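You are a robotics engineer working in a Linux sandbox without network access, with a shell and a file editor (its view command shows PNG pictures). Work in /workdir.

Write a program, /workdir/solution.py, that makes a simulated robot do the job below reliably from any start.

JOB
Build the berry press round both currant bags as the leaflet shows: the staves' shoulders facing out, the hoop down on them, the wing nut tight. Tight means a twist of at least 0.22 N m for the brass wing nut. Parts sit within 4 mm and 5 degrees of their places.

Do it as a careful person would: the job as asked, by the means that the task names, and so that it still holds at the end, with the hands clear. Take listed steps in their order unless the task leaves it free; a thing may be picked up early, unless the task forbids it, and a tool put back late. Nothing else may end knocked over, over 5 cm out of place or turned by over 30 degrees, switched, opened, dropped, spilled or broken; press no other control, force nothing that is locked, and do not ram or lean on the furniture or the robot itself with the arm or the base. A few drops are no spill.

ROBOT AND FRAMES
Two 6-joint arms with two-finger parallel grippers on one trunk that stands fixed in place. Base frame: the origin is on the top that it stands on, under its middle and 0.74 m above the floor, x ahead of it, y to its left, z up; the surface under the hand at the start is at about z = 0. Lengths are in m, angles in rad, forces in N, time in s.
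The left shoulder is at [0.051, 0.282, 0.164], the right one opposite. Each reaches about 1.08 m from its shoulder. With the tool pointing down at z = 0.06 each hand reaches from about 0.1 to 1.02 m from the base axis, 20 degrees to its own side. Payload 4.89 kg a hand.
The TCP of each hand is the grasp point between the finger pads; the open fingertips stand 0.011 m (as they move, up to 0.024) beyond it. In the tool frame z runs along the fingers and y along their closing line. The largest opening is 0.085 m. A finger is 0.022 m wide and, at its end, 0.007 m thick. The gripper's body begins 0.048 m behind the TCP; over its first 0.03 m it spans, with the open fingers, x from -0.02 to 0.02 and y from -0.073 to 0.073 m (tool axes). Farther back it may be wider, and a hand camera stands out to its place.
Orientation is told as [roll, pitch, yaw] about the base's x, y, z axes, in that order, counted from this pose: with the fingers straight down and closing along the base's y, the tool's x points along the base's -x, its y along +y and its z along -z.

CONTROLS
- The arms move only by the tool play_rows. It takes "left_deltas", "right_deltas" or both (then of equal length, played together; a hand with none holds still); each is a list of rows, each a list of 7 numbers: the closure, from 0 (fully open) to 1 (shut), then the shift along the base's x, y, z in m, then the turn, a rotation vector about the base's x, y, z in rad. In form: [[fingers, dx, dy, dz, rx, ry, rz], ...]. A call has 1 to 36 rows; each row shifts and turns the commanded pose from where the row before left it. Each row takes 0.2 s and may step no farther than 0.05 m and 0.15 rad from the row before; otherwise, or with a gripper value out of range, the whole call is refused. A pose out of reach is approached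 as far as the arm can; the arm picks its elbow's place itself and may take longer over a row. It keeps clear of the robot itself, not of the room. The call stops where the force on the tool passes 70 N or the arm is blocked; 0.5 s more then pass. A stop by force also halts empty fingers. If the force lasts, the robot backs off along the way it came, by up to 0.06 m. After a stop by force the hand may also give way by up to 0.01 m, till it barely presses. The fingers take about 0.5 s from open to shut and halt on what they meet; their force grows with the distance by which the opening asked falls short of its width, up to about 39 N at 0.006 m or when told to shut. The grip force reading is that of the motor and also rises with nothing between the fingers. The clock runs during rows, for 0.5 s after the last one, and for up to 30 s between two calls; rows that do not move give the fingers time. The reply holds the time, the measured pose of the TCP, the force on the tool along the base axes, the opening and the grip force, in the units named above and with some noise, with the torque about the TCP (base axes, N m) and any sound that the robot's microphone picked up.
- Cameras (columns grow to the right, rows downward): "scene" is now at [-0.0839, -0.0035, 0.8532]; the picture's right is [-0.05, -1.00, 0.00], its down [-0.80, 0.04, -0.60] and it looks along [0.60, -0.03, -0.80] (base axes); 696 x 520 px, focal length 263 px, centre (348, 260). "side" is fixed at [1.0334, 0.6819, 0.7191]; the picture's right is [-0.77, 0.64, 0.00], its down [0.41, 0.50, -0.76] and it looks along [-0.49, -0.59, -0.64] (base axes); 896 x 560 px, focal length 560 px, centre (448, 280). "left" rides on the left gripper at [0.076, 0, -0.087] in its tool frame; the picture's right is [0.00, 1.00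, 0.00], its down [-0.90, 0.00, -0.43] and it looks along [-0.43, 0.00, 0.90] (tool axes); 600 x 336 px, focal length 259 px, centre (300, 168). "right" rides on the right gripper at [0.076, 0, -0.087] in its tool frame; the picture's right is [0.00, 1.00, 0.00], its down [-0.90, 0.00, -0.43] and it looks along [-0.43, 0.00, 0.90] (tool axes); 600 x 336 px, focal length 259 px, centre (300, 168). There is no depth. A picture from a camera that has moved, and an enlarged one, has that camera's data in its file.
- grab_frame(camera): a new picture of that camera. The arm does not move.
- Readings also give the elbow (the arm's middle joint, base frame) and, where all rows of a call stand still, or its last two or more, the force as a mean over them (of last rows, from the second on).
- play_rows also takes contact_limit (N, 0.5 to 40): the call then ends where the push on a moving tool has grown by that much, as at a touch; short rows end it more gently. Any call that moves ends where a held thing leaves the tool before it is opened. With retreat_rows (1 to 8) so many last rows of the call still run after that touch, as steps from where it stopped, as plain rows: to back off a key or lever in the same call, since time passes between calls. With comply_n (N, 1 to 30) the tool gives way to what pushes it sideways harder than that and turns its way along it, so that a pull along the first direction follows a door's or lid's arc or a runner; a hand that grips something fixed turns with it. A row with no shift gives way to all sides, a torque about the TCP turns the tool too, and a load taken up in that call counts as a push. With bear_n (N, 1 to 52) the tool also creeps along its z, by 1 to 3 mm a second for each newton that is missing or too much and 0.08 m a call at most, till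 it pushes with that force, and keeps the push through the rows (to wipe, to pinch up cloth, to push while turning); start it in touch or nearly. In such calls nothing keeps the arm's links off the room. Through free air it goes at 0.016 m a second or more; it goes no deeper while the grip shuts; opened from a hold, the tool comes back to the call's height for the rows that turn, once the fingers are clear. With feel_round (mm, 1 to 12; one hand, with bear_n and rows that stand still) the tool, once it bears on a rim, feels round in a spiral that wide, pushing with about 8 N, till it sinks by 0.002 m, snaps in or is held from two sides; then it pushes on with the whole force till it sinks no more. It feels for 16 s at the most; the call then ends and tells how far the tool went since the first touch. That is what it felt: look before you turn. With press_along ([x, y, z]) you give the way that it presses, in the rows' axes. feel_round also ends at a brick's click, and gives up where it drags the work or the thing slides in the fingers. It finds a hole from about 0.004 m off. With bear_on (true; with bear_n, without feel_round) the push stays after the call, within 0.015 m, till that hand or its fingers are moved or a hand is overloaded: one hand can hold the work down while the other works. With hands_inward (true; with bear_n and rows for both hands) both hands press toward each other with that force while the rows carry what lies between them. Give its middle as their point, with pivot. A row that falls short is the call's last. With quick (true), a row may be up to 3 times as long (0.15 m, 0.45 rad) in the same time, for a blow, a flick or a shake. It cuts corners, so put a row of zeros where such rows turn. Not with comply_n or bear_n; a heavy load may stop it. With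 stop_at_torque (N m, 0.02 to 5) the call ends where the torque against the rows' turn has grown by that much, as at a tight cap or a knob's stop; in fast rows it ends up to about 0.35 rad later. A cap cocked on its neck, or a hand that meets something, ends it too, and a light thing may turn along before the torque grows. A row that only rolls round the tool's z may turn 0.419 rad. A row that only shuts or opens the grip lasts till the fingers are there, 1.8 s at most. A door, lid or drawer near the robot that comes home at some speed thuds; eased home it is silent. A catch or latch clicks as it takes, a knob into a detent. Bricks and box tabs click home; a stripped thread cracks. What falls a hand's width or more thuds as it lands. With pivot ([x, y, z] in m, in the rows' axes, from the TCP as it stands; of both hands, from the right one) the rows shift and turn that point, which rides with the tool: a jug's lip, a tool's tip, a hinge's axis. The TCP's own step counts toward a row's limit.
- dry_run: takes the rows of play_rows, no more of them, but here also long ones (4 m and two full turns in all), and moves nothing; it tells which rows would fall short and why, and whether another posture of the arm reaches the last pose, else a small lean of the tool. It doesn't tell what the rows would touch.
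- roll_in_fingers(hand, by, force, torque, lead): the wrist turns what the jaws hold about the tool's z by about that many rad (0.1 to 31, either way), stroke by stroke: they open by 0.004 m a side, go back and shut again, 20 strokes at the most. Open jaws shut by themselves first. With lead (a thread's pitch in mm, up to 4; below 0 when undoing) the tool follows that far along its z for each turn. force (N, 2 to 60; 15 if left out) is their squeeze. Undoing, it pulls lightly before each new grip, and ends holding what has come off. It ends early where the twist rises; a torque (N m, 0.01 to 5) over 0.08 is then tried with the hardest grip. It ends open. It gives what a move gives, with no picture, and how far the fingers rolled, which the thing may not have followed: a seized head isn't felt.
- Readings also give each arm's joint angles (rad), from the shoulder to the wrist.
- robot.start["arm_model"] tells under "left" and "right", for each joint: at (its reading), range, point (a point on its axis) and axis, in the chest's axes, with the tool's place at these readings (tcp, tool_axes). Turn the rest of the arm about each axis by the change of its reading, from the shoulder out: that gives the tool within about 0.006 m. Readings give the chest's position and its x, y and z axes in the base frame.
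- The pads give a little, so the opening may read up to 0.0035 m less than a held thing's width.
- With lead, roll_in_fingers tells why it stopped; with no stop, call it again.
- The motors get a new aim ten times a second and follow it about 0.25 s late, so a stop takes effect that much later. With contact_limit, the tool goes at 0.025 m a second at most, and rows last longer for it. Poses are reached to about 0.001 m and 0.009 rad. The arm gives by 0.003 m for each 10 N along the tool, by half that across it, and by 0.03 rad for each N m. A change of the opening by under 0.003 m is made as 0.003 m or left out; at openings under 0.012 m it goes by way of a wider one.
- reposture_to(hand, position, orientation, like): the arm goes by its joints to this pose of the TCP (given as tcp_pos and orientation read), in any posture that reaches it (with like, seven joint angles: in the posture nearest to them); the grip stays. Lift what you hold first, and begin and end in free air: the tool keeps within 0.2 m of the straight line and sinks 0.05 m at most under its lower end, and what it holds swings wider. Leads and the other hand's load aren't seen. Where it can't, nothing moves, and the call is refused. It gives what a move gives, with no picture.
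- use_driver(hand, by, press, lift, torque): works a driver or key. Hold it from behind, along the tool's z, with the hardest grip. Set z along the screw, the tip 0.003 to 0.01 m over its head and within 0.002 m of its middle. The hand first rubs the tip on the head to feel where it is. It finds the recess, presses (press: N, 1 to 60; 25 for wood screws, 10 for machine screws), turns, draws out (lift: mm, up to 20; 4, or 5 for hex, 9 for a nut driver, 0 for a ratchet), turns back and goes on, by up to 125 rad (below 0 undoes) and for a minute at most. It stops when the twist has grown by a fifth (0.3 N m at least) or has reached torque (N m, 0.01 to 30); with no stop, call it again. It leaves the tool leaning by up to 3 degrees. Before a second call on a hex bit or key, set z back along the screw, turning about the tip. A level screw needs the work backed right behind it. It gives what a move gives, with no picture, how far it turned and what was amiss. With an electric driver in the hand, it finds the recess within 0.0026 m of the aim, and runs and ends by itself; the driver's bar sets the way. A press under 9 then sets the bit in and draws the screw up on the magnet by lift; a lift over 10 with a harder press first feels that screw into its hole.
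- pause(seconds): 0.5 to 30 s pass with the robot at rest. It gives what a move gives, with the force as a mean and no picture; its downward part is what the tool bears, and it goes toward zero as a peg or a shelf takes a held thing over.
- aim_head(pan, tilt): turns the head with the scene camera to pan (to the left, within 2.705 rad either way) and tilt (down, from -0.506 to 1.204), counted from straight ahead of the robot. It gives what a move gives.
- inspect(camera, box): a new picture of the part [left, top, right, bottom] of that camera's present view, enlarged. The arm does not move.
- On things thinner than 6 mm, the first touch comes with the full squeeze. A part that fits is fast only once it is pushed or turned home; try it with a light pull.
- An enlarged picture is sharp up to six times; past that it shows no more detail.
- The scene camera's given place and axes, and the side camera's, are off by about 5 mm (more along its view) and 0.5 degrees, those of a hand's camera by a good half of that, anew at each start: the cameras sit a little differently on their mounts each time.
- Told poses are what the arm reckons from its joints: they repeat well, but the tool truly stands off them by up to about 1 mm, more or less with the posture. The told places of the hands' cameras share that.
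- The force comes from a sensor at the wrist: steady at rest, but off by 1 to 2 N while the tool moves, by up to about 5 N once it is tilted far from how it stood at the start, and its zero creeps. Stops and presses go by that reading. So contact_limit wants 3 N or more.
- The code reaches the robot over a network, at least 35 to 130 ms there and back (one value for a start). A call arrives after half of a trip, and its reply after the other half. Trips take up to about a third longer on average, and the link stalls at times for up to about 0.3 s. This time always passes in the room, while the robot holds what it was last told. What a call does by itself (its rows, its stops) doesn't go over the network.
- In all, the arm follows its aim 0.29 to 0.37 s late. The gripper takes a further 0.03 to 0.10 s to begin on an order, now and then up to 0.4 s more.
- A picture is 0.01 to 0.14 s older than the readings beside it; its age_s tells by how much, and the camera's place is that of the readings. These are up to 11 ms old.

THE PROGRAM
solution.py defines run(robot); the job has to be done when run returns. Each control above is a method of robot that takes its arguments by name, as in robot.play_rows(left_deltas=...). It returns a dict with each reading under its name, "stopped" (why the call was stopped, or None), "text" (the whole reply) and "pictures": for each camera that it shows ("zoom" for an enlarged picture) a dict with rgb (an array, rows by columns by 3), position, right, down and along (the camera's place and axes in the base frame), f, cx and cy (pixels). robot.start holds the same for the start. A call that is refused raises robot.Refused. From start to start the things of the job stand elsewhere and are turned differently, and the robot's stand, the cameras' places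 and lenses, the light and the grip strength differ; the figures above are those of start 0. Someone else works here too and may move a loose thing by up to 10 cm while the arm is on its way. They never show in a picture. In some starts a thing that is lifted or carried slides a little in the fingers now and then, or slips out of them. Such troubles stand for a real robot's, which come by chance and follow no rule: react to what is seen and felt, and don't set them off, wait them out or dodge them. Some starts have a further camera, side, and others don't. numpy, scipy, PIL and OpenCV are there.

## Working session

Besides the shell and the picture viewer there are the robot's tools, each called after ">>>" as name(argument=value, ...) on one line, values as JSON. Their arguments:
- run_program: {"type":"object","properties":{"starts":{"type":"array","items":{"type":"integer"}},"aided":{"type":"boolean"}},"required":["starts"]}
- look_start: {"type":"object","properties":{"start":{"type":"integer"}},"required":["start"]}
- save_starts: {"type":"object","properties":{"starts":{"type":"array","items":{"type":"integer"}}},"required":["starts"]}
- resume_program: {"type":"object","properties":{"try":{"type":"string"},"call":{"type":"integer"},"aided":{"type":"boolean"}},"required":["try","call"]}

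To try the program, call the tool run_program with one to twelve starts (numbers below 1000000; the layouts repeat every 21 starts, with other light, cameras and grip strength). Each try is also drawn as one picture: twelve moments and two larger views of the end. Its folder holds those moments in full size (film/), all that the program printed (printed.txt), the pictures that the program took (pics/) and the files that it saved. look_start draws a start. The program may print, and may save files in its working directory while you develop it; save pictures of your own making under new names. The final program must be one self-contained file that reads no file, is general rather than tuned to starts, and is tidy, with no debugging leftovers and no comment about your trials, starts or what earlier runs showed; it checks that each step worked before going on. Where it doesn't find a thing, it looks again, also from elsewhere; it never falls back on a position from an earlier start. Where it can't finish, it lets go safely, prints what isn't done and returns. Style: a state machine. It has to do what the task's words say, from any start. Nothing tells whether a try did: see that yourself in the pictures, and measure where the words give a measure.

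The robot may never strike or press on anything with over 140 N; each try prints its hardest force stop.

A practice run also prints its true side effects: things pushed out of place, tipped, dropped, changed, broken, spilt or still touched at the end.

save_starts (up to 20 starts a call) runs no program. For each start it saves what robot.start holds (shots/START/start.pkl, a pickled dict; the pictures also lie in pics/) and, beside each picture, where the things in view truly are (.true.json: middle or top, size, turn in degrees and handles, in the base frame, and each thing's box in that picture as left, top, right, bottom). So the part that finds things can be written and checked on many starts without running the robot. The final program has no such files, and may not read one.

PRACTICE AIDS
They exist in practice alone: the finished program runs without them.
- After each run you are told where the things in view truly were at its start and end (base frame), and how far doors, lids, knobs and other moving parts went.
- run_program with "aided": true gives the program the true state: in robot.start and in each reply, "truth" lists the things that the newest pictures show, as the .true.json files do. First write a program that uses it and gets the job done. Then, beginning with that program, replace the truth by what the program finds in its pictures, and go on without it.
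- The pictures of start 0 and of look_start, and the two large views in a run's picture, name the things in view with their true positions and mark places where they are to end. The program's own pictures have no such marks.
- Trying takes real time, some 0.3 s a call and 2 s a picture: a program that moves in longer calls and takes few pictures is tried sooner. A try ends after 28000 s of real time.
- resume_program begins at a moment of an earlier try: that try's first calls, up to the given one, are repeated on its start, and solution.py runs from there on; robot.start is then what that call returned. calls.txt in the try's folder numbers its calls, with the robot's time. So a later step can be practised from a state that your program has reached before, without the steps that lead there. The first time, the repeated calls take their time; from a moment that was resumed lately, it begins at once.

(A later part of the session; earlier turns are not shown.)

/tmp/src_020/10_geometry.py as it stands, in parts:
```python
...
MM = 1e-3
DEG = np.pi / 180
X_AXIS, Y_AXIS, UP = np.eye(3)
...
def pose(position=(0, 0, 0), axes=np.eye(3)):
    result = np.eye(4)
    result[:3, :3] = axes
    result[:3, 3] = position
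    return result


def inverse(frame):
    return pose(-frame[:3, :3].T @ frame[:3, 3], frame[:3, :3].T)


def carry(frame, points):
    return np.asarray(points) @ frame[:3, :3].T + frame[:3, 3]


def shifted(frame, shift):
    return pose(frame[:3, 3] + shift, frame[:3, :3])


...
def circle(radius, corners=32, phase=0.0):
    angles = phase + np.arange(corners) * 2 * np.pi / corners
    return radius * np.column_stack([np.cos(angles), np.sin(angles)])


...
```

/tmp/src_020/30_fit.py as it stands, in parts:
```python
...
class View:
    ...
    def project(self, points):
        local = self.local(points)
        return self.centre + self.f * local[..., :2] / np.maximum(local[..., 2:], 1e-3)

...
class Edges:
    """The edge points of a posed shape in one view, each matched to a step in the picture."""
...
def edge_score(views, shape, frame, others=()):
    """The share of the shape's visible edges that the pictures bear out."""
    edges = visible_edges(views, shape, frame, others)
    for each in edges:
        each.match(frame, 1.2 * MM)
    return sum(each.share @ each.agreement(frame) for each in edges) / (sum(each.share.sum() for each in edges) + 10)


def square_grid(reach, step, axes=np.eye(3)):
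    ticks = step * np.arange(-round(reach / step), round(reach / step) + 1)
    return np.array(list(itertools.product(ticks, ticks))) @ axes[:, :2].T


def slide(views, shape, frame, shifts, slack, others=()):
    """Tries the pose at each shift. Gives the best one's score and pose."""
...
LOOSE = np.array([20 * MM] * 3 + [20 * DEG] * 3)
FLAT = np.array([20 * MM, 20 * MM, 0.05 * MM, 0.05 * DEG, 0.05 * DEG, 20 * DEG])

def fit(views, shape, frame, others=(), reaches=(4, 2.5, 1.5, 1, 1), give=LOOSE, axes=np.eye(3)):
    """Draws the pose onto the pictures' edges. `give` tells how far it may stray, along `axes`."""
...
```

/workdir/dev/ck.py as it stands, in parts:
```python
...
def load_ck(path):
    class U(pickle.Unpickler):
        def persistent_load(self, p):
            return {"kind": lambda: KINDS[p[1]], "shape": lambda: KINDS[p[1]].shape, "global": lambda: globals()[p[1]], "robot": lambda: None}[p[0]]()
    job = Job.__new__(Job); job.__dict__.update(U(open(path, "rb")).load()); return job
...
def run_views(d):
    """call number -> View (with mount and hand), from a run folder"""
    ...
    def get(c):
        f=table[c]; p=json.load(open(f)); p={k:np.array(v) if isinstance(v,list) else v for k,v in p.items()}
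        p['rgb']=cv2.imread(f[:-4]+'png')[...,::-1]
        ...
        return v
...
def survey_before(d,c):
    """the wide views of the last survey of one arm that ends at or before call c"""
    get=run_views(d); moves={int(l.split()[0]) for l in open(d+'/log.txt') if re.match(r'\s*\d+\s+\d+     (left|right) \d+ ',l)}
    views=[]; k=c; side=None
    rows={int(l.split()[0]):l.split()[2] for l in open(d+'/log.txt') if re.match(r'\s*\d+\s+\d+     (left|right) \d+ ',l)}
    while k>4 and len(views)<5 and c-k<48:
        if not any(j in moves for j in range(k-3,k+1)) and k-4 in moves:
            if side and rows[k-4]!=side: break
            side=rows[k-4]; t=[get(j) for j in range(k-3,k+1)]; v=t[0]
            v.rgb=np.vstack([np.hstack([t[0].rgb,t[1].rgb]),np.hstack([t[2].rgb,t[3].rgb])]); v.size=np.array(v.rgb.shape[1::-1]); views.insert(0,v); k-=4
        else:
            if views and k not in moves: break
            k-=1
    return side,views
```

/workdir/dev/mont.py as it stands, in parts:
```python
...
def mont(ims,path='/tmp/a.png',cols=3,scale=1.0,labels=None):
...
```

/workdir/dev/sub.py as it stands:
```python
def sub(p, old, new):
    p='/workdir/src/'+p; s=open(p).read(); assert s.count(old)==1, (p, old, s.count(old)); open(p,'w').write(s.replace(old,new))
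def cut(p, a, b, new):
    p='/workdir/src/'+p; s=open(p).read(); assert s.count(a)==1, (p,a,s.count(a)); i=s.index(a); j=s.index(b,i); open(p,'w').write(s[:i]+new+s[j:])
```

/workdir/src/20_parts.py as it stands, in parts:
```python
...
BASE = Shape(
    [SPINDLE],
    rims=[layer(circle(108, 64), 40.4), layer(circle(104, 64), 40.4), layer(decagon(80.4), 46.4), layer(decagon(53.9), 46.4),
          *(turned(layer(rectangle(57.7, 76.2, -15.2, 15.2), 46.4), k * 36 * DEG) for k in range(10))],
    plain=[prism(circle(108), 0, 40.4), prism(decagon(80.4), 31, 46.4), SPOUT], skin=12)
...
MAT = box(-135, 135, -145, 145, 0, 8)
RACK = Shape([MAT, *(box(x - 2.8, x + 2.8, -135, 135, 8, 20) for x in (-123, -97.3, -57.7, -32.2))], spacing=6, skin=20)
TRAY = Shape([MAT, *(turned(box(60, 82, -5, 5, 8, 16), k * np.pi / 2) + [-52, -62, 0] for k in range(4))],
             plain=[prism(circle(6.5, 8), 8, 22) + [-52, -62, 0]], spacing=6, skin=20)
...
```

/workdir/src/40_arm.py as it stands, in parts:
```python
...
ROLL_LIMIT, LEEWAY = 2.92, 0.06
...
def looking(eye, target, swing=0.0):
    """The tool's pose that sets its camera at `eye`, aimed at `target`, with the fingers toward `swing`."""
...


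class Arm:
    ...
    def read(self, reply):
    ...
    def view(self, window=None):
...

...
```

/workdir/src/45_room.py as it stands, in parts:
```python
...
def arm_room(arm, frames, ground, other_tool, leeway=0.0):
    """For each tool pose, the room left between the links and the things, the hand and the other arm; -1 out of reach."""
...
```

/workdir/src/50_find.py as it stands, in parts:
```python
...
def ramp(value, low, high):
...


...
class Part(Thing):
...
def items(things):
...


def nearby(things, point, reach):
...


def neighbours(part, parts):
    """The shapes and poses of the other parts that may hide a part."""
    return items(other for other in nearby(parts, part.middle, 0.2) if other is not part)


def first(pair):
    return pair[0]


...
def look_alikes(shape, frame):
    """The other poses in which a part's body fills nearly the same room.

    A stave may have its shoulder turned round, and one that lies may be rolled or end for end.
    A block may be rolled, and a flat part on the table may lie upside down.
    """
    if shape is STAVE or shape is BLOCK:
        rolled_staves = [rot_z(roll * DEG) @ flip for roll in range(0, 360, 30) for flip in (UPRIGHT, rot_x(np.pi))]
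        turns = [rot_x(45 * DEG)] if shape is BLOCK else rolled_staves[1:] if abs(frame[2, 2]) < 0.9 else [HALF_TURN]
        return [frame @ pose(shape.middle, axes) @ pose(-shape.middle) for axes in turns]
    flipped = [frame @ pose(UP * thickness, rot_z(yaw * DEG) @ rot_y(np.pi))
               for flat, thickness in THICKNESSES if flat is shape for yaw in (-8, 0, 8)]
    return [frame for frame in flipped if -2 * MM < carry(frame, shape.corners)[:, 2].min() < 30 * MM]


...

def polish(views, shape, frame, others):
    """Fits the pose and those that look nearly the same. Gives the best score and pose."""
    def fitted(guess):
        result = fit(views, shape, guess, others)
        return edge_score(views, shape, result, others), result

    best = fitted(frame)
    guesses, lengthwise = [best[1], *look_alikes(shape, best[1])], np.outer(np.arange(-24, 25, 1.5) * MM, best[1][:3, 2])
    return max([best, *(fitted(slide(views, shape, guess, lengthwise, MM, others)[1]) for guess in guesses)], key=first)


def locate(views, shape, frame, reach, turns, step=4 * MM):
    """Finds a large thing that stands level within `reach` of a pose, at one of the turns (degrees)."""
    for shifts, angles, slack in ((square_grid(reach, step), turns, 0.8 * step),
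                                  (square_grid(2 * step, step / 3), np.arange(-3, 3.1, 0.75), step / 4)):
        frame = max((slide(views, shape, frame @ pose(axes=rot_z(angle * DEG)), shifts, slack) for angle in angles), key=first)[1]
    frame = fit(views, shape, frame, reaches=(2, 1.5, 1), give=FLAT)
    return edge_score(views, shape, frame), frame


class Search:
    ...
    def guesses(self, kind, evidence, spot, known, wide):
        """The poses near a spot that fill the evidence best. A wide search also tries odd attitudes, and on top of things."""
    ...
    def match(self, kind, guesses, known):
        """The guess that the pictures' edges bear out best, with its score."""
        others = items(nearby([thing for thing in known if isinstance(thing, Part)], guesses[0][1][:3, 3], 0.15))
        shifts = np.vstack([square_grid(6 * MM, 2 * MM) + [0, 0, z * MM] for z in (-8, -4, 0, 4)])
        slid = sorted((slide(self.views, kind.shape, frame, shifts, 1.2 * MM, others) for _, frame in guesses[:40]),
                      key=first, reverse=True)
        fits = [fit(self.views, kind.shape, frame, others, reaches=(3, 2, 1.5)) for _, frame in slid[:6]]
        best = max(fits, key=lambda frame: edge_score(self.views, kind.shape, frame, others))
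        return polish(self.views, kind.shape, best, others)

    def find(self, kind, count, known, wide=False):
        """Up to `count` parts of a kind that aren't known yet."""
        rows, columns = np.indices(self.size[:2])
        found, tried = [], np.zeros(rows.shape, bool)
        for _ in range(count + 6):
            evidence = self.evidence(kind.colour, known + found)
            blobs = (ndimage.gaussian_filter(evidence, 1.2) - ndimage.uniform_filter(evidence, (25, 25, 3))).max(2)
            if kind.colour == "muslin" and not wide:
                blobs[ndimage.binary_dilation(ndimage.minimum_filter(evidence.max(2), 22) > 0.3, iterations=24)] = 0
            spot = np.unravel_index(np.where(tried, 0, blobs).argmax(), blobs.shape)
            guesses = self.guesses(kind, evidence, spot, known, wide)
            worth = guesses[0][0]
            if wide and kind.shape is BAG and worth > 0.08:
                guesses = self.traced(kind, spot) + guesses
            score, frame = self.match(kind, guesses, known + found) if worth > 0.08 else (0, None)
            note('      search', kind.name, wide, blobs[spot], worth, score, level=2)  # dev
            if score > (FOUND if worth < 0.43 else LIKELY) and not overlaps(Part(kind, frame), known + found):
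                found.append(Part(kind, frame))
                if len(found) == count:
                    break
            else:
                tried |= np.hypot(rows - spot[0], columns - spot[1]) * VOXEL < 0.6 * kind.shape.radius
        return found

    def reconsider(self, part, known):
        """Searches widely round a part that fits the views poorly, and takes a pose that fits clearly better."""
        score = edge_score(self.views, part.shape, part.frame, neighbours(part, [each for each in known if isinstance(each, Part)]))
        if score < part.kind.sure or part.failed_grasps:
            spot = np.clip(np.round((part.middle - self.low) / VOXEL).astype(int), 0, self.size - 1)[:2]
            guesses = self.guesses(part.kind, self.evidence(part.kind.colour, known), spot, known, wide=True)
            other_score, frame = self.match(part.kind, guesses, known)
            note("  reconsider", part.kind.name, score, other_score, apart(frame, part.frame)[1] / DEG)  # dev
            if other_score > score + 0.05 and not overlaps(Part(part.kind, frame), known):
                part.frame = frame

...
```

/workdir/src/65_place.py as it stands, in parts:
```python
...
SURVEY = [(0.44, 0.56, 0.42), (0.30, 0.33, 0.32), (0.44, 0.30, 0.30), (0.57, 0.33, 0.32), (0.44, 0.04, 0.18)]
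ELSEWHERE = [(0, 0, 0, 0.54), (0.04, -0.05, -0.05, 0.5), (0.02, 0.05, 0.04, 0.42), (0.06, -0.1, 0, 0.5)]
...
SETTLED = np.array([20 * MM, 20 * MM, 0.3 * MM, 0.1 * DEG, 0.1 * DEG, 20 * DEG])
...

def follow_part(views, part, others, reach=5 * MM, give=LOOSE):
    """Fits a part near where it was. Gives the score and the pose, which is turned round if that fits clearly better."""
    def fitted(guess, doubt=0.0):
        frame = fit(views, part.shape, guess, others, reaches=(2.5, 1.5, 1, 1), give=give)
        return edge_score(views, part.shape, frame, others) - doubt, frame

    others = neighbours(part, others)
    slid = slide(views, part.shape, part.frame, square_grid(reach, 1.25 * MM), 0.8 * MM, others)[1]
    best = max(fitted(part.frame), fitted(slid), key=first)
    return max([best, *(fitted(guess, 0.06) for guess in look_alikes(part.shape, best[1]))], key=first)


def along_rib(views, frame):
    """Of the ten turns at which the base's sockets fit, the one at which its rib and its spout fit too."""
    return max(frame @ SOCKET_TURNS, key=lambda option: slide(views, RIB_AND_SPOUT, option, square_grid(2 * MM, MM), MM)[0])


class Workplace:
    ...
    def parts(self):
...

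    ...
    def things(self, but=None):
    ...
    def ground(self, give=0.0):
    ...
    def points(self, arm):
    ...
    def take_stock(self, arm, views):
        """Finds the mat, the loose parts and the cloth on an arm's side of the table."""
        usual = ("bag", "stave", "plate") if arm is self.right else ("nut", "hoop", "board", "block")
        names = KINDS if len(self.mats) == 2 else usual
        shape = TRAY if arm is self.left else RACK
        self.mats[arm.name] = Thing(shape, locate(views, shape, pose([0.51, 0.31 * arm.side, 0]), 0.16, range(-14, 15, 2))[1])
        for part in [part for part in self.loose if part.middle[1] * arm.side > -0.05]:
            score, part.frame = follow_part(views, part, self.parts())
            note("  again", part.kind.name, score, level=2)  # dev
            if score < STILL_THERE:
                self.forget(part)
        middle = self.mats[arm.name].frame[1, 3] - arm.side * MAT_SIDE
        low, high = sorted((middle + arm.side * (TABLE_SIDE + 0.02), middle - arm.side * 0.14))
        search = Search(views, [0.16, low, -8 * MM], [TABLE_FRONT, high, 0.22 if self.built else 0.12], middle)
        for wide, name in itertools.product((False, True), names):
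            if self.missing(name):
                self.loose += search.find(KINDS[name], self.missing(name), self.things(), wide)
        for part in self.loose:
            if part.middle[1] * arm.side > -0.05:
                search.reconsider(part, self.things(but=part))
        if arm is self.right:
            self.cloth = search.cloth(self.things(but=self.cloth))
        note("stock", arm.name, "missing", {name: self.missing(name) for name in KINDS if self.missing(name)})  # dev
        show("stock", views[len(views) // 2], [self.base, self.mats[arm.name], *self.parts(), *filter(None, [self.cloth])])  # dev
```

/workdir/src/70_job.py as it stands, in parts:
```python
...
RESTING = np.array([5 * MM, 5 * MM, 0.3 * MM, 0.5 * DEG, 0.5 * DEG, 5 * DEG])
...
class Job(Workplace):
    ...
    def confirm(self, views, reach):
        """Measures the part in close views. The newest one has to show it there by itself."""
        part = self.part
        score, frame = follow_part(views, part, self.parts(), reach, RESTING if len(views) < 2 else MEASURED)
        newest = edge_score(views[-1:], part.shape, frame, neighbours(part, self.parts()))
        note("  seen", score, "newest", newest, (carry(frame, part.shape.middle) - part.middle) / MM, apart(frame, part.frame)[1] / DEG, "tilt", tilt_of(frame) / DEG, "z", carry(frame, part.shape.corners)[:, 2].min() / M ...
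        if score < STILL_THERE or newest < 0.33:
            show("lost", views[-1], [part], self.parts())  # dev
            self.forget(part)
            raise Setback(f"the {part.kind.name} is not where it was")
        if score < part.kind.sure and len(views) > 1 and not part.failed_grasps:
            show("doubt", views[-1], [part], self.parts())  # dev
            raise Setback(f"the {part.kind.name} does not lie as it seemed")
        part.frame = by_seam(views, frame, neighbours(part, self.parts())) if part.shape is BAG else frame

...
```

```bash
cd /workdir; grep -n "class Group" -A 14 src/*.py | cut -d- -f3- ; cat > /tmp/e5.py <<'EOF'
exec(open('/workdir/dev/sub.py').read())
sub('50_find.py','''def neighbours(part, parts):
    """The shapes and poses of the other parts that may hide a part."""
    return items(other for other in nearby(parts, part.middle, 0.2) if other is not part)
''','''def neighbours(part, things):
    """The shapes and poses of the other parts that may hide a part."""
    return items(other for other in nearby(things, part.middle, 0.2) if isinstance(other, Part) and other is not part)


def sinking(shape, frame, things):
    """What a pose's edge score loses for reaching under the top of the table or of a mat."""
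    points, (*half, top) = carry(frame, shape.corners), (MAT.max(0) - [5, 5, 0]) * MM
    over = [np.all(np.abs(carry(inverse(mat.frame), points)[:, :2]) < half, axis=1) for mat in things if mat.shape in (RACK, TRAY)]
    return 0.25 * ramp((top * np.any(over, axis=0) - points[:, 2]).max(), 4 * MM, 10 * MM)
''')
sub('50_find.py','''    return [frame for frame in flipped if -2 * MM < carry(frame, shape.corners)[:, 2].min() < 30 * MM]''',
'''    return [frame for frame in flipped if -4 * MM < carry(frame, shape.corners)[:, 2].min() < 30 * MM]''')
cut('50_find.py','''def polish(views, shape, frame, others):''','''def locate(views''','')
cut('50_find.py','''        """The guess that the pictures' edges bear out best, with its score."""''','''    def find(self, kind, count''','''        """The guess that the pictures' edges bear out best, or a pose that looks nearly the same, with its score."""
        def fitted(guess, **options):
            frame = fit(views, shape, guess, others, **options)
            return edge_score(views, shape, frame, others) - sinking(shape, frame, known), frame

        views, shape, others = self.views, kind.shape, neighbours(Part(kind, guesses[0][1]), known)
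        shifts = np.vstack([square_grid(6 * MM, 2 * MM) + [0, 0, z * MM] for z in (-8, -4, 0, 4)])
        slid = sorted((slide(views, shape, frame, shifts, 1.2 * MM, others) for _, frame in guesses[:40]), key=first, reverse=True)
        best = fitted(max((fitted(frame, reaches=(3, 2, 1.5)) for _, frame in slid[:6]), key=first)[1])
        lengthwise = np.outer(np.arange(-24, 25, 1.5) * MM, best[1][:3, 2])
        alike = [slide(views, shape, frame, lengthwise, MM, others)[1] for frame in (best[1], *look_alikes(shape, best[1]))]
        return max([best, *map(fitted, alike)], key=first)

''')
sub('50_find.py','''        score = edge_score(self.views, part.shape, part.frame, neighbours(part, [each for each in known if isinstance(each, Part)]))
''','''        score = edge_score(self.views, part.shape, part.frame, neighbours(part, known)) - sinking(part.shape, part.frame, known)
''')
sub('65_place.py','''def follow_part(views, part, others, reach=5 * MM, give=LOOSE):''','''def follow_part(views, part, things, reach=5 * MM, give=LOOSE):''')
sub('65_place.py','''        return edge_score(views, part.shape, frame, others) - doubt, frame

    others = neighbours(part, others)
''','''        return edge_score(views, part.shape, frame, others) - sinking(part.shape, frame, things) - doubt, frame

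    others = neighbours(part, things)
''')
sub('65_place.py','''            score, part.frame = follow_part(views, part, self.parts())''','''            score, part.frame = follow_part(views, part, self.things())''')
sub('70_job.py','''        score, frame = follow_part(views, part, self.parts(), reach, RESTING''','''        score, frame = follow_part(views, part, self.things(), reach, RESTING''')
EOF
python3 /tmp/e5.py; ./build.sh; python3 dev/stocktest.py 035_start64 525 569 2>&1 | cut -c1-150; awk '$1>=830 && $1<=852' runs/035_start59/log.txt | grep -v "     right \|     left \|audit" | cut -c1-130
```

```text
src/10_geometry.py:244:class Group:
    """Several (shape, pose) whose edges are fitted as one."""

    def __init__(self, members):
        self.members, self.middle = members, members[0][0].middle
        self.points = np.vstack([carry(frame, shape.points) for shape, frame in members])
        self.tangents = np.vstack([shape.tangents @ frame[:3, :3].T for shape, frame in members])
        self.offsets = np.cumsum([0] + [len(shape.points) for shape, _ in members])

    def seen_from(self, eye):
        return np.concatenate([offset + shape.seen_from(carry(inverse(frame), eye))
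                               for offset, (shape, frame) in zip(self.offsets, self.members)])
2435 solution.py
Traceback (most recent call last):
  File "/workdir/dev/stocktest.py", line 19, in <module>
    t=time.time(); j.audit(views); j.take_stock(getattr(j,side),views); print(c,side,len(views),'t',round(time.time()-t,1))
                   ~~~~~~~^^^^^^^
TypeError: Workplace.audit() takes 1 positional argument but 2 were given
 835  1263 no route left [0.633 0.25 0.386]
 835  1263 no route left [0.531 -0.012 0.4]
 835  1264   base 0.727 [0.507 0.558 -0.07] 0.186
 841  1270   base 0.722 [-0.393 -0.394 0.114] -0.0721
 841  1272   again nut 0.66
 841  1272   again board 0.65
 841  1272   again block 0.87
 841  1272   again block 0.787
 841  1273   reconsider board 0.65 0.56 164.6
 841  1273 stock left missing {}
 841  1273 checkpoint  14
 841  1275 == board 0 left [0.646 0.554 0.017] merit 0.392 16 3 give 0 t 1541.1
 844  1280   seen 0.643 newest 0.643 [-0.3 -3.6 0.1] 0.216 tilt 4.51 z 0.0489
 844  1280 checkpoint  14
 844  1282 == board 0 left [0.646 0.55 0.017] merit 0.392 16 3 give 0 t 1555.0
 847  1284   seen 0.672 newest 0.672 [0.137 0.366 0.13] 0.12 tilt 4.57 z 0.199
 850  1287   seen 0.666 newest 0.578 [-0.4 1.3 3.1] 0.668 tilt 4.96 z 3.41
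 851  1287 checkpoint  14
 851  1288 == board 0 left [0.646 0.552 0.021] merit 0.392 16 3 give 0 t 1565.1
```

```bash
cd /workdir; sed -i 's/j.audit(views); //' dev/stocktest.py; cat > /tmp/e6.py <<'EOF'
exec(open('/workdir/dev/sub.py').read())
sub('10_geometry.py','''        self.members, self.middle = members, members[0][0].middle
''','''        self.members, self.middle, self.corners = members, members[0][0].middle, members[0][0].corners
''')
cut('50_find.py','''def sinking(shape, frame, things):''','''def first(pair):''','''def sunk_by(shape, frame, things):
    """How far a posed shape reaches under the top of the table or of a mat."""
    points, (*half, top) = carry(frame, shape.corners), (MAT.max(0) - [5, 5, 0]) * MM
    over = [np.all(np.abs(carry(inverse(mat.frame), points)[:, :2]) < half, axis=1) for mat in things if mat.shape in (RACK, TRAY)]
    return (top * np.any(over, axis=0) - points[:, 2]).max()


def settle(views, part, guess, things, reaches=(2.5, 1.5, 1, 1), give=LOOSE):
    """Fits a part from a guess, and again from higher up if it sinks in. Gives the score, less if it still does, and the pose."""
    shape, others = part.shape, neighbours(part, things)
    frame = fit(views, shape, guess, others, reaches, give)
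    depth, toward = sunk_by(shape, frame, things), np.mean([view.eye for view in views], axis=0) - carry(frame, shape.middle)
    if depth > 4 * MM:
        frame = fit(views, shape, shifted(frame, depth * toward / max(toward[2], 0.05)), others, reaches, np.minimum(give, LEVEL))
    return edge_score(views, shape, frame, others) - 0.25 * ramp(sunk_by(shape, frame, things), 4 * MM, 10 * MM), frame


''')
sub('30_fit.py','''FLAT = np.array''','''LEVEL = np.array([20 * MM, 20 * MM, 0.3 * MM, 20 * DEG, 20 * DEG, 20 * DEG])
FLAT = np.array''')
cut('50_find.py','''        def fitted(guess, **options):''','''    def find(self, kind, count''','''        views, part, wide = self.views, Part(kind, guesses[0][1]), (4, 2.5, 1.5, 1, 1)
        others, shifts = neighbours(part, known), np.vstack([square_grid(6 * MM, 2 * MM) + z * MM * UP for z in (-8, -4, 0, 4)])
        slid = sorted((slide(views, kind.shape, frame, shifts, 1.2 * MM, others) for _, frame in guesses[:40]), key=first, reverse=True)
        rough = max((settle(views, part, frame, known, (3, 2, 1.5)) for _, frame in slid[:6]), key=first)[1]
        score, best = settle(views, part, rough, known, wide)
        lengthwise = np.outer(np.arange(-24, 25, 1.5) * MM, best[:3, 2])
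        alike = [slide(views, kind.shape, frame, lengthwise, MM, others)[1] for frame in (best, *look_alikes(kind.shape, best))]
        return max([(score, best), *(settle(views, part, frame, known, wide) for frame in alike)], key=first)

''')
sub('50_find.py',''' - sinking(part.shape, part.frame, known)
''','''
''')
cut('65_place.py','''    def fitted(guess, doubt=0.0):''','''def along_rib''','''    slid = slide(views, part.shape, part.frame, square_grid(reach, 1.25 * MM), 0.8 * MM, neighbours(part, things))[1]
    best = max((settle(views, part, guess, things, give=give) for guess in (part.frame, slid)), key=first)
    alike = [settle(views, part, guess, things, give=give) for guess in look_alikes(part.shape, best[1])]
    return max([best, *((score - 0.06, frame) for score, frame in alike)], key=first)


''')
EOF
python3 /tmp/e6.py; ./build.sh; python3 dev/stocktest.py 035_start64 519 563 2>&1 | cut -c1-150;  python3 dev/stocktest.py 035_start59 835 2>&1 | cut -c1-150
```

```text
2439 solution.py
  reconsider nut 0.56 0.559 0.0734
  reconsider board 0.634 0.634 0.075
  reconsider block 0.613 0.611 179.9
stock left missing {}
519 left 5 t 9.9
   new board [0.596 0.389 0.022] x [-1 -0.2 -0] z [-0 -0 1] low 7.33
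  reconsider nut 0.498 0.494 179.6
  reconsider block 0.573 0.572 180.0
  reconsider board 0.476 0.66 178.2
stock left missing {}
563 left 5 t 9.5
   new board [0.595 0.387 0.023] x [-1 -0.2 -0] z [-0 -0 1] low 7.39
  reconsider board 0.502 0.537 166.3
stock left missing {}
835 left 3 t 4.6
   new board [0.643 0.55 0.025] x [-0.5 -0.9 -0.1] z [-0.1 -0 1] low 5.6
```

```bash
cd /workdir; grep -h "no route" runs/03[345]*/log.txt | cut -c12- | sort | uniq -c | sort -rn | head -8; cat > /tmp/t4.py <<'EOF'
exec(open('/workdir/dev/ck.py').read())
def note(*a,**k): pass
jobs=[load_ck(sorted(glob.glob(d+'/ck*.pkl'))[3]) for d in sorted(glob.glob('/workdir/runs/035*'))]
for e in ELSEWHERE+[(0.02,-0.07,0.02,0.56),(0,-0.08,0,0.56),(-0.02,-0.06,0.03,0.5),(0.03,-0.04,0.03,0.58)]:
    *shift,ahead=e; ok=np.zeros(5,int)
    for j in jobs:
        for arm in (j.left,j.right):
            for k,(x,y,aim) in enumerate(SURVEY):
                end=looking(np.add([x,y,0.5],shift)*[1,arm.side,1],[ahead,arm.side*aim,0])
                ok[k]+=arm_room(arm,end[None],j.ground(),arm.other.parking,LEEWAY)[0]>0
    print(e,ok)
EOF
python3 /tmp/t4.py
```

```text
      3 no route right [0.633 -0.25 0.386]
      3 no route right [0.531 0.012 0.4]
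      3 no route left [0.633 0.25 0.386]
      3 no route left [0.531 -0.012 0.4]
      1 no route right [0.547 0.033 0.279]
      1 no route right [0.484 -0.4 0.155]
      1 no route right [0.483 -0.4 0.156]
      1 no route right [0.469 -0.205 0.194]
(0, 0, 0, 0.54) [14 14 14 14 14]
(0.04, -0.05, -0.05, 0.5) [14 14 14 14 14]
(0.02, 0.05, 0.04, 0.42) [14 14 14 14 14]
(0.06, -0.1, 0, 0.5) [14 14 14  0  0]
(0.02, -0.07, 0.02, 0.56) [14 14 14 14 14]
(0, -0.08, 0, 0.56) [14 14 14 14 14]
(-0.02, -0.06, 0.03, 0.5) [14 14 14 14 14]
(0.03, -0.04, 0.03, 0.58) [14 14 14 14 14]
```

```bash
cd /workdir; awk '$1>=880' runs/035_start64/log.txt | grep  "==\|misfit\|audit block\|in hand\|lowered\|twist\|stroke\|final\| base " | cut -c1-150 | tail -48; cat dev/creep.py | head -20
```

```text
 880  1248   in hand 0.782 0.742 [1.5 0.8 0.4] [-0.031 0.365 -0.558] 23.9
 881  1249   base 0.642 [0.349 0.298 -0.129] -0.0202
 884  1255   lowered [0.312 0.223 -0.343] [0.8 0.8 -0.1] [-0.11 0.1 0.02] True
 890  1260   base 0.657 [-0.372 0.204 0.185] -0.293
 891  1260   misfit 2.01 0.373
 898  1269   base 0.63 [0.396 -0.008 -0.153] 0.339
 898  1269   audit block 0 0.589 2.82 0.645 True
 898  1269   audit block 1 0.695 3.04 0.668 True
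 898  1271 == block 1 left [0.446 -0.031 0.14] merit 0.571 16 10 give 0 t 1668.0
 904  1277   misfit 2.26 0.839
 905  1279 == plate 0 right [0.655 -0.3 0.015] merit 1.01 16 10 give 0 t 1561.1
 918  1297   in hand 0.787 0.739 [-0.203 0.487 0.11] [0.537 0.061 -0.083] 30.4
 919  1298   base 0.678 [-2.4 -0.7 0.3] 0.00158
 923  1308   lowered [-0.7 0.3 1.8] [0.8 0.1 -0.1] [-0.05 0.11 -0.01] True
 929  1312   base 0.699 [0.104 -0.014 0.23] 0.0459
 930  1313   misfit 1.52 0.559
 930  1313 == nut 0 left [0.459 0.208 0.024] merit 0.585 16 10 give 0 t 1690.2
 944  1335   in hand 0.851 0.798 [-0.553 0.256 0.027] [-0.199 0.192 0.061] 30.4
 945  1335   base 0.646 [2.2 0.6 0.1] -0.0882
 949  1343   lowered [-0.8 -0.9 15.7] [1.4 1 -1.7] [-0.16 0.22 0.04] True
 951  1345   in hand 0.869 0.816 [-0.73 -0.091 0.099] [0.195 -0.011 -0.015] 30.4
 952  1346   base 0.622 [-0.242 0.439 0.128] -0.124
 956  1354   lowered [-0.6 -0.8 15.3] [1.7 1.4 -2.7] [-0.19 0.26 0.04] True
 981  1406   stroke 1 [441.5 -58.9 179.4] -2.9 [0.6 1.7 3.4] [-0.16 0.21 0.05] 30.4 False
 989  1421   stroke 2 [439.5 -58.7 178.5] -2.9 [-2.2 -1.1 3.7] [-0.07 0.19 0.06] 30.4 False
 997  1436   stroke 3 [441.7 -58.5 176.6] -2.9 [0.5 3.9 2] [0.09 0.11 0.04] 30.4 False
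1005  1449   stroke 4 [441.8 -58.5 175.0] -2.9 [1.3 0.9 2.4] [-0.16 0.22 0.05] 30.4 False
1013  1461   stroke 5 [440.2 -59.4 173.3] -2.9 [-2.1 -1.1 1.7] [-0.23 0.4 0.03] 30.4 False
1021  1483   stroke 6 [441.6 -58.3 171.8] -2.91 [-2.1 1.4 3.3] [0.1 0.05 0.05] 30.4 False
1029  1495   stroke 7 [441.5 -59 171.5] 1.76 [1.7 1.5 0.3] [-0.22 0.19 -0.35] 30.4 True
1030  1496   twist 1.69 0.44 1.49 30.4 1934.4
1031  1498   twist 1.6 0.65 1.49 30.4 1935.3
1040  1506   base 0.634 [0.285 -0.291 -0.137] 0.157
1040  1506   final hoop 0 0.637 0.456 0.782
1040  1506   final board 0 0.606 1.19 0.52
1040  1506   final board 1 0.626 2.04 1.44
1040  1506   final block 0 0.631 3.22 1.13
1040  1506   final block 1 0.71 3.22 1.02
1040  1506   final plate 0 0.616 1.5 0.817
exec(open('/workdir/dev/ck.py').read())
KEYS=(('block',0),('block',1),('plate',0),('board',0),('board',1),('hoop',0))
def measure(job,views,nut):
    s,bf=follow_part(views,Thing(job.basket(),job.base.frame),job.parts(),3*MM,SETTLED); out=[]
    for key in KEYS:
        p=job.built[key]; others=list(job.built.values())+[Part(KINDS['nut'],bf@PLACES['nut'][0])]*nut
        sc,f=follow_part(views,p,others,4*MM,RESTING); loc=inverse(bf)@f; pl=PLACES[key[0]][key[1]]
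        dd=carry(loc,p.shape.middle)-carry(pl,p.shape.middle); a=wrap(2*(heading(loc[:,0])-heading(pl[:,0])))/2
        out.append([dd[0]*1e3,dd[1]*1e3,a/DEG])
    return np.array(out),bf
def track(d):
    L=open(d+'/log.txt').read().splitlines()
    if not any(' final ' in l for l in L): return
    get=run_views(d); ck=sorted(glob.glob(d+'/ck*nut.pkl'))[-1]; job=load_ck(ck); c0=int(os.path.basename(ck)[2:6])
    cf=int(next(l for l in L if ' final ' in l).split()[0]); tw=[l for l in L if ' twist ' in l]; ct=int(tw[0].split()[0])
    pre=[int(l.split()[0]) for l in L if ' seen ' in l and c0<int(l.split()[0])<ct][-4:]
    a,b0=measure(job,[get(c) for c in pre],1); b,b1=measure(job,[get(cf),get(cf-2)],1)
    print(os.path.basename(d),'steps',len(tw),'base turned',round(wrap(heading(b1[:,0])-heading(b0[:,0]))/DEG,1),'last',tw[-1].split('twist')[1][:30])
    print('   pre ',' '.join(f"{k[0][:3]}({x:+.1f},{y:+.1f},{t:+.1f})" for k,(x,y,t) in zip(KEYS,a)))
    print('   move',' '.join(f"{k[0][:3]}({x:+.1f},{y:+.1f},{t:+.1f})" for k,(x,y,t) in zip(KEYS,b-a)),flush=True)
```

```bash
cd /workdir; grep -h "mount" runs/035*/log.txt | cut -c12-150; grep -n "def calibrate" -A 32 src/30_fit.py | cut -d- -f2-; for d in runs/03[45]*; do echo -n "$(basename $d): "; grep -A 22 "== plate\|== nut\|== hoop" $d/log.txt | grep -A3 "in hand" | grep " base " | sed 's/.*base [0-9.]* //; s/\].*/]/' | tr '\n' ' '; echo; done
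```

```text
mount right 6 [-1 -0.8 3.2] [-0.166 -0.256 0.06] 0.923 [0.449 -0.006] 92.1
mount left 6 [-1.4 0.8 -3.6] [0.287 0.075 0.075] 0.912 [0.448 -0.005] 92.1
    left 35 {'bear_n': 3, 'stop_at_torque': 0.25} at [449.6 -5.5 198.2] roll 1.72 F [-0.3 -0.2 0] T [-0.03 -0.04 -0.49] w 30.4 stopped in r
mount right 6 [-4 0.9 2.1] [-0.058 -0.001 -0.104] 0.895 [0.461 -0.018] 96.9
mount left 6 [2.5 2.1 0.5] [0.053 -0.201 -0.123] 0.87 [0.463 -0.018] 96.8
    left 35 {'bear_n': 3, 'stop_at_torque': 0.25} at [461.3 -18.4 198.9] roll 1.76 F [0.3 1 0.3] T [0.18 -0.09 -0.36] w 30.2 stopped in row
mount right 6 [1.4 -1.9 1.6] [-0.006 -0.304 -0.137] 0.913 [0.462 0.101] 90
mount left 6 [1.6 1.4 3.9] [0.129 0.001 0.08] 0.912 [0.463 0.102] 90.1
    left 35 {'bear_n': 3, 'stop_at_torque': 0.25} at [462.3 100.2 199.2] roll 1.86 F [0.2 -0.7 0] T [0.09 0.04 -0.23] w 30.4 stopped in row
mount right 6 [-2.1 1.6 0.5] [0.217 0.359 0.165] 0.898 [0.442 -0.068] 84
mount left 6 [-2.2 -0.8 0.7] [-0.217 -0.054 0.112] 0.854 [0.441 -0.067] 84
    left 35 {'bear_n': 3, 'stop_at_torque': 0.25} at [441.4 -66.3 199.7] roll 1.82 F [-1.6 -0.8 0.5] T [0.11 -0.24 -0.36] w 30.4 stopped in
mount right 6 [-2.9 -1.1 6.6] [-0.074 0.065 -0.003] 0.94 [0.442 0.036] 90.6
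mount left 6 [1 -1.4 -3.8] [-0.057 -0.091 -0.08] 0.829 [0.443 0.035] 90.5
    left 35 {'bear_n': 3, 'stop_at_torque': 0.25} at [442.0 34.8 199.2] roll 1.81 F [0.1 0.7 0.6] T [-0.12 0.08 -0.29] w 30.4 stopped in ro
mount right 6 [-0.7 -1.9 -2.8] [-0.11 0.03 0.26] 0.873 [0.469 -0.012] 94.1
mount left 6 [1.9 0.8 3.2] [-0.038 0.114 0.089] 0.916 [0.469 -0.013] 94.1
    left 35 {'bear_n': 3, 'stop_at_torque': 0.25} at [468.1 -13.7 198.7] roll 1.78 F [-0.3 -0.9 0] T [-0.02 -0.13 -0.31] w 30.4 stopped in 
mount right 6 [-1.3 -0.6 1] [-0.073 -0.053 0.039] 0.896 [0.441 -0.058] 89.3
mount left 6 [4.5 1.5 2.4] [-0.116 -0.328 -0.238] 0.743 [0.443 -0.057] 89.2
    left 35 {'bear_n': 3, 'stop_at_torque': 0.25} at [441.2 -58.9 200.5] roll 1.76 F [1.7 1.5 0.3] T [-0.22 0.19 -0.35] w 30.4 stopped in r
211:def calibrate(views, shape, frame, others=()):
    """Fits the pose of a shape that stands level together with the error of the camera's mount."""
    prior = 1 / np.concatenate([FLAT, [3 * MM] * 3, [0.4 * DEG] * 3]) ** 2
    mount = np.eye(4)
    for view in views:
        view.camera = view.told
    for coarse, reach in ((18, 2), (6, 1.5), (0, 1.5), (0, 1), (0, 1)):
        edges = visible_edges(views, shape, frame, others)
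        for each in edges:
            shifts = square_grid(coarse * MM, MM, each.view.camera[:3, :3])
            each.match(slide([each.view], shape, frame, shifts, 0.7 * MM, others)[1] if coarse else frame, reach * MM)
        for _ in range(3):
            normal, right = np.diag(prior), np.zeros(12)
            right[6:] = -prior[6:] * np.concatenate([mount[:3, 3], turn_vector(mount[:3, :3])])
            for each in edges:
                points, miss, rate = each.misses(frame)
                own_rate = rate @ each.view.camera[:3, :3]
                rows = np.hstack([rate, np.cross(points - frame[:3, 3], rate),
                                  -own_rate, -np.cross(each.view.local(points), own_rate)])
                weight = each.weights(miss, 1.5 * (reach + coarse) * MM) / (2 * MM) ** 2
                normal += rows.T @ (rows * weight[:, None])
                right -= rows.T @ (miss * weight)
            step = np.linalg.solve(normal, right)
            frame = nudged(frame, frame[:3, 3], step[:6] * [1, 1, 0, 0, 0, 1])
            mount = mount @ pose(step[6:9], turn(step[9:]))
            for view in views:
                view.camera = view.told @ mount
    return frame, mount
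034_start49: [0.09 0.068 0.207] [0.3 -0.9 -0.1] [-0.4 0.9 -0.1] 
034_start50: [1.7 -0.7 -0] [-1.3 1.3 -0.1] [0.9 -1.1 -0.1] 
034_start51: [-1.2 0.4 -0.2] [1.9 0.1 0.1] [-1.9 -0 -0] 
034_start52: [-1.1 0.3 -0.1] [0.8 -1.2 -0.2] [-0.9 1.6 -0.2] 
034_start53: [1.3 0.3 0.2] [-1.7 0 0.1] [1.6 0.2 0.1] 
034_start54: [-1.3 0.7 -0.1] [1.4 -0.4 0.3] [-1.7 0.3 -0] 
034_start55: [0.9 -1.3 -0.5] [-0.8 1.9 -0.2] [0.7 -2.2 -0.2] 
035_start57: [-0.444 0.253 0.014] [0.9 -0.4 0.1] [-0.698 0.556 0.043] 
035_start58: [1.6 -0.4 0.1] [-0.092 -0.363 -0.015] [1.6 0.2 0] 
035_start59: [1 0.6 0.2] [-0.8 -0.9 0.1] [1 0.8 0.1] 
035_start60: [-0.4 1.1 -0] [0.059 -0.711 -0.216] [-0.7 0.9 0.3] 
035_start61: [0.8 -1 0.3] [-1.3 1.2 0.1] [1 -0.8 0.1] 
035_start63: [0.311 -0.514 -0.056] [-0.4 1 0] [0.4 -1 -0] 
035_start64: [2.6 0.2 0.4] [-2.4 -0.7 0.3] [2.2 0.6 0.1] 
```

```bash
cd /workdir; grep -n "mount left" -B 14 runs/035_start64/log.txt | cut -c1-120; cat > /tmp/t5.py <<'EOF'
exec(open('/workdir/dev/ck.py').read())
d='/workdir/runs/035_start64'; get=run_views(d)
L=open(d+'/log.txt').read().splitlines()
moves={int(l.split()[0]) for l in L if re.match(r'\s*\d+\s+\d+     (left|right) \d+ ',l)}
c=int(next(l for l in L if 'mount left' in l).split()[0])
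close=[get(k) for k in [k for k in range(c-16,c+1) if k not in moves][-6:]]
j=load_ck(sorted(glob.glob(d+'/ck*.pkl'))[0]); ims=[]
for v in close:
    im=v.rgb.copy(); e=Edges(v,BASE,j.base.frame,[])
    for u,w in v.project(carry(j.base.frame,e.own)): cv2.circle(im,(int(u*16),int(w*16)),8,(0,255,0),-1,cv2.LINE_AA,4)
    ims.append(im); print(edge_score([v],BASE,j.base.frame), (fit([v],BASE,j.base.frame,give=SETTLED)-j.base.frame)[:3,3]/MM)
mont(ims)
EOF
python3 /tmp/t5.py
```

```text
44-  53    98 stock right missing {'hoop': 1, 'board': 2, 'block': 2, 'nut': 1}
45-  54   106     right 16 {} at [340.5 -560.6 479.7] roll 0.905 F [-0.2 0.3 0.6] T [-0.05 -0.02 -0.02] w 85.3 None
46-  55   108     left 8 {} at [491.1 531.4 401.3] roll -0.667 F [-0.1 0.2 -1.1] T [-0.07 0.01 0.03] w 85.3 None
47-  60   111     left 10 {} at [376.5 328.6 413.2] roll -0.157 F [1 0.5 0.1] T [-0.06 0.15 0] w 85.3 None
48-  65   114     left 7 {} at [492.1 300.2 396.8] roll -0.029 F [1 0.1 -0.5] T [0 0.17 0.03] w 85.3 None
49-  70   117     left 7 {} at [594.5 327.5 387.3] roll -0.0709 F [0.1 -0.1 -0.7] T [0.01 0.06 0.06] w 85.3 None
50-  75   120     left 11 {} at [491.5 68.8 400.2] roll 0.567 F [1.4 1 -0.5] T [-0.13 0.22 0.13] w 85.3 None
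51-  79   122   base 0.624 [-1.9 -0.5 0.2] -0.274
52-  80   123     left 9 {} at [469.4 -58.8 279.4] roll 0.513 F [0.2 0.5 -0.4] T [-0.03 0.08 0.09] w 85.3 None
53-  82   125     left 7 {} at [379.3 -57.9 297.2] roll 0.723 F [0.7 0.6 0.2] T [-0.08 0.09 -0.01] w 85.3 None
54-  84   127     left 17 {} at [441.3 9.2 299.7] roll -0.911 F [0.8 0.3 -0.3] T [-0.03 0.09 0.01] w 85.3 None
55-  86   129     left 12 {} at [498.8 -80.2 293.6] roll -1.7 F [0.9 0.7 -0.2] T [-0.08 0.14 0.05] w 85.3 None
56-  88   133     left 34 {} at [444.7 -104.0 293.6] roll 2.09 F [0.9 0.5 -0.3] T [-0.07 0.12 -0.01] w 85.3 None
57-  90   135     left 20 {} at [524.5 8.8 279.6] roll 0.123 F [-0.3 -0.4 -1.7] T [0.01 0.12 0.05] w 85.3 None
58:  91   137 mount left 6 [4.5 1.5 2.4] [-0.116 -0.328 -0.238] 0.743 [0.443 -0.057] 89.2
0.8012600985408819 [-0.12  0.21 -0.23]
0.7272539490333606 [ 0.17 -0.48  0.56]
0.7907759051874924 [-0.19 -0.19  0.02]
0.8247116660035283 [0.14 0.13 0.23]
0.7673305316960295 [ 0.35 -0.07  0.36]
0.5145491702874924 [-0.94  0.57 -0.58]
```

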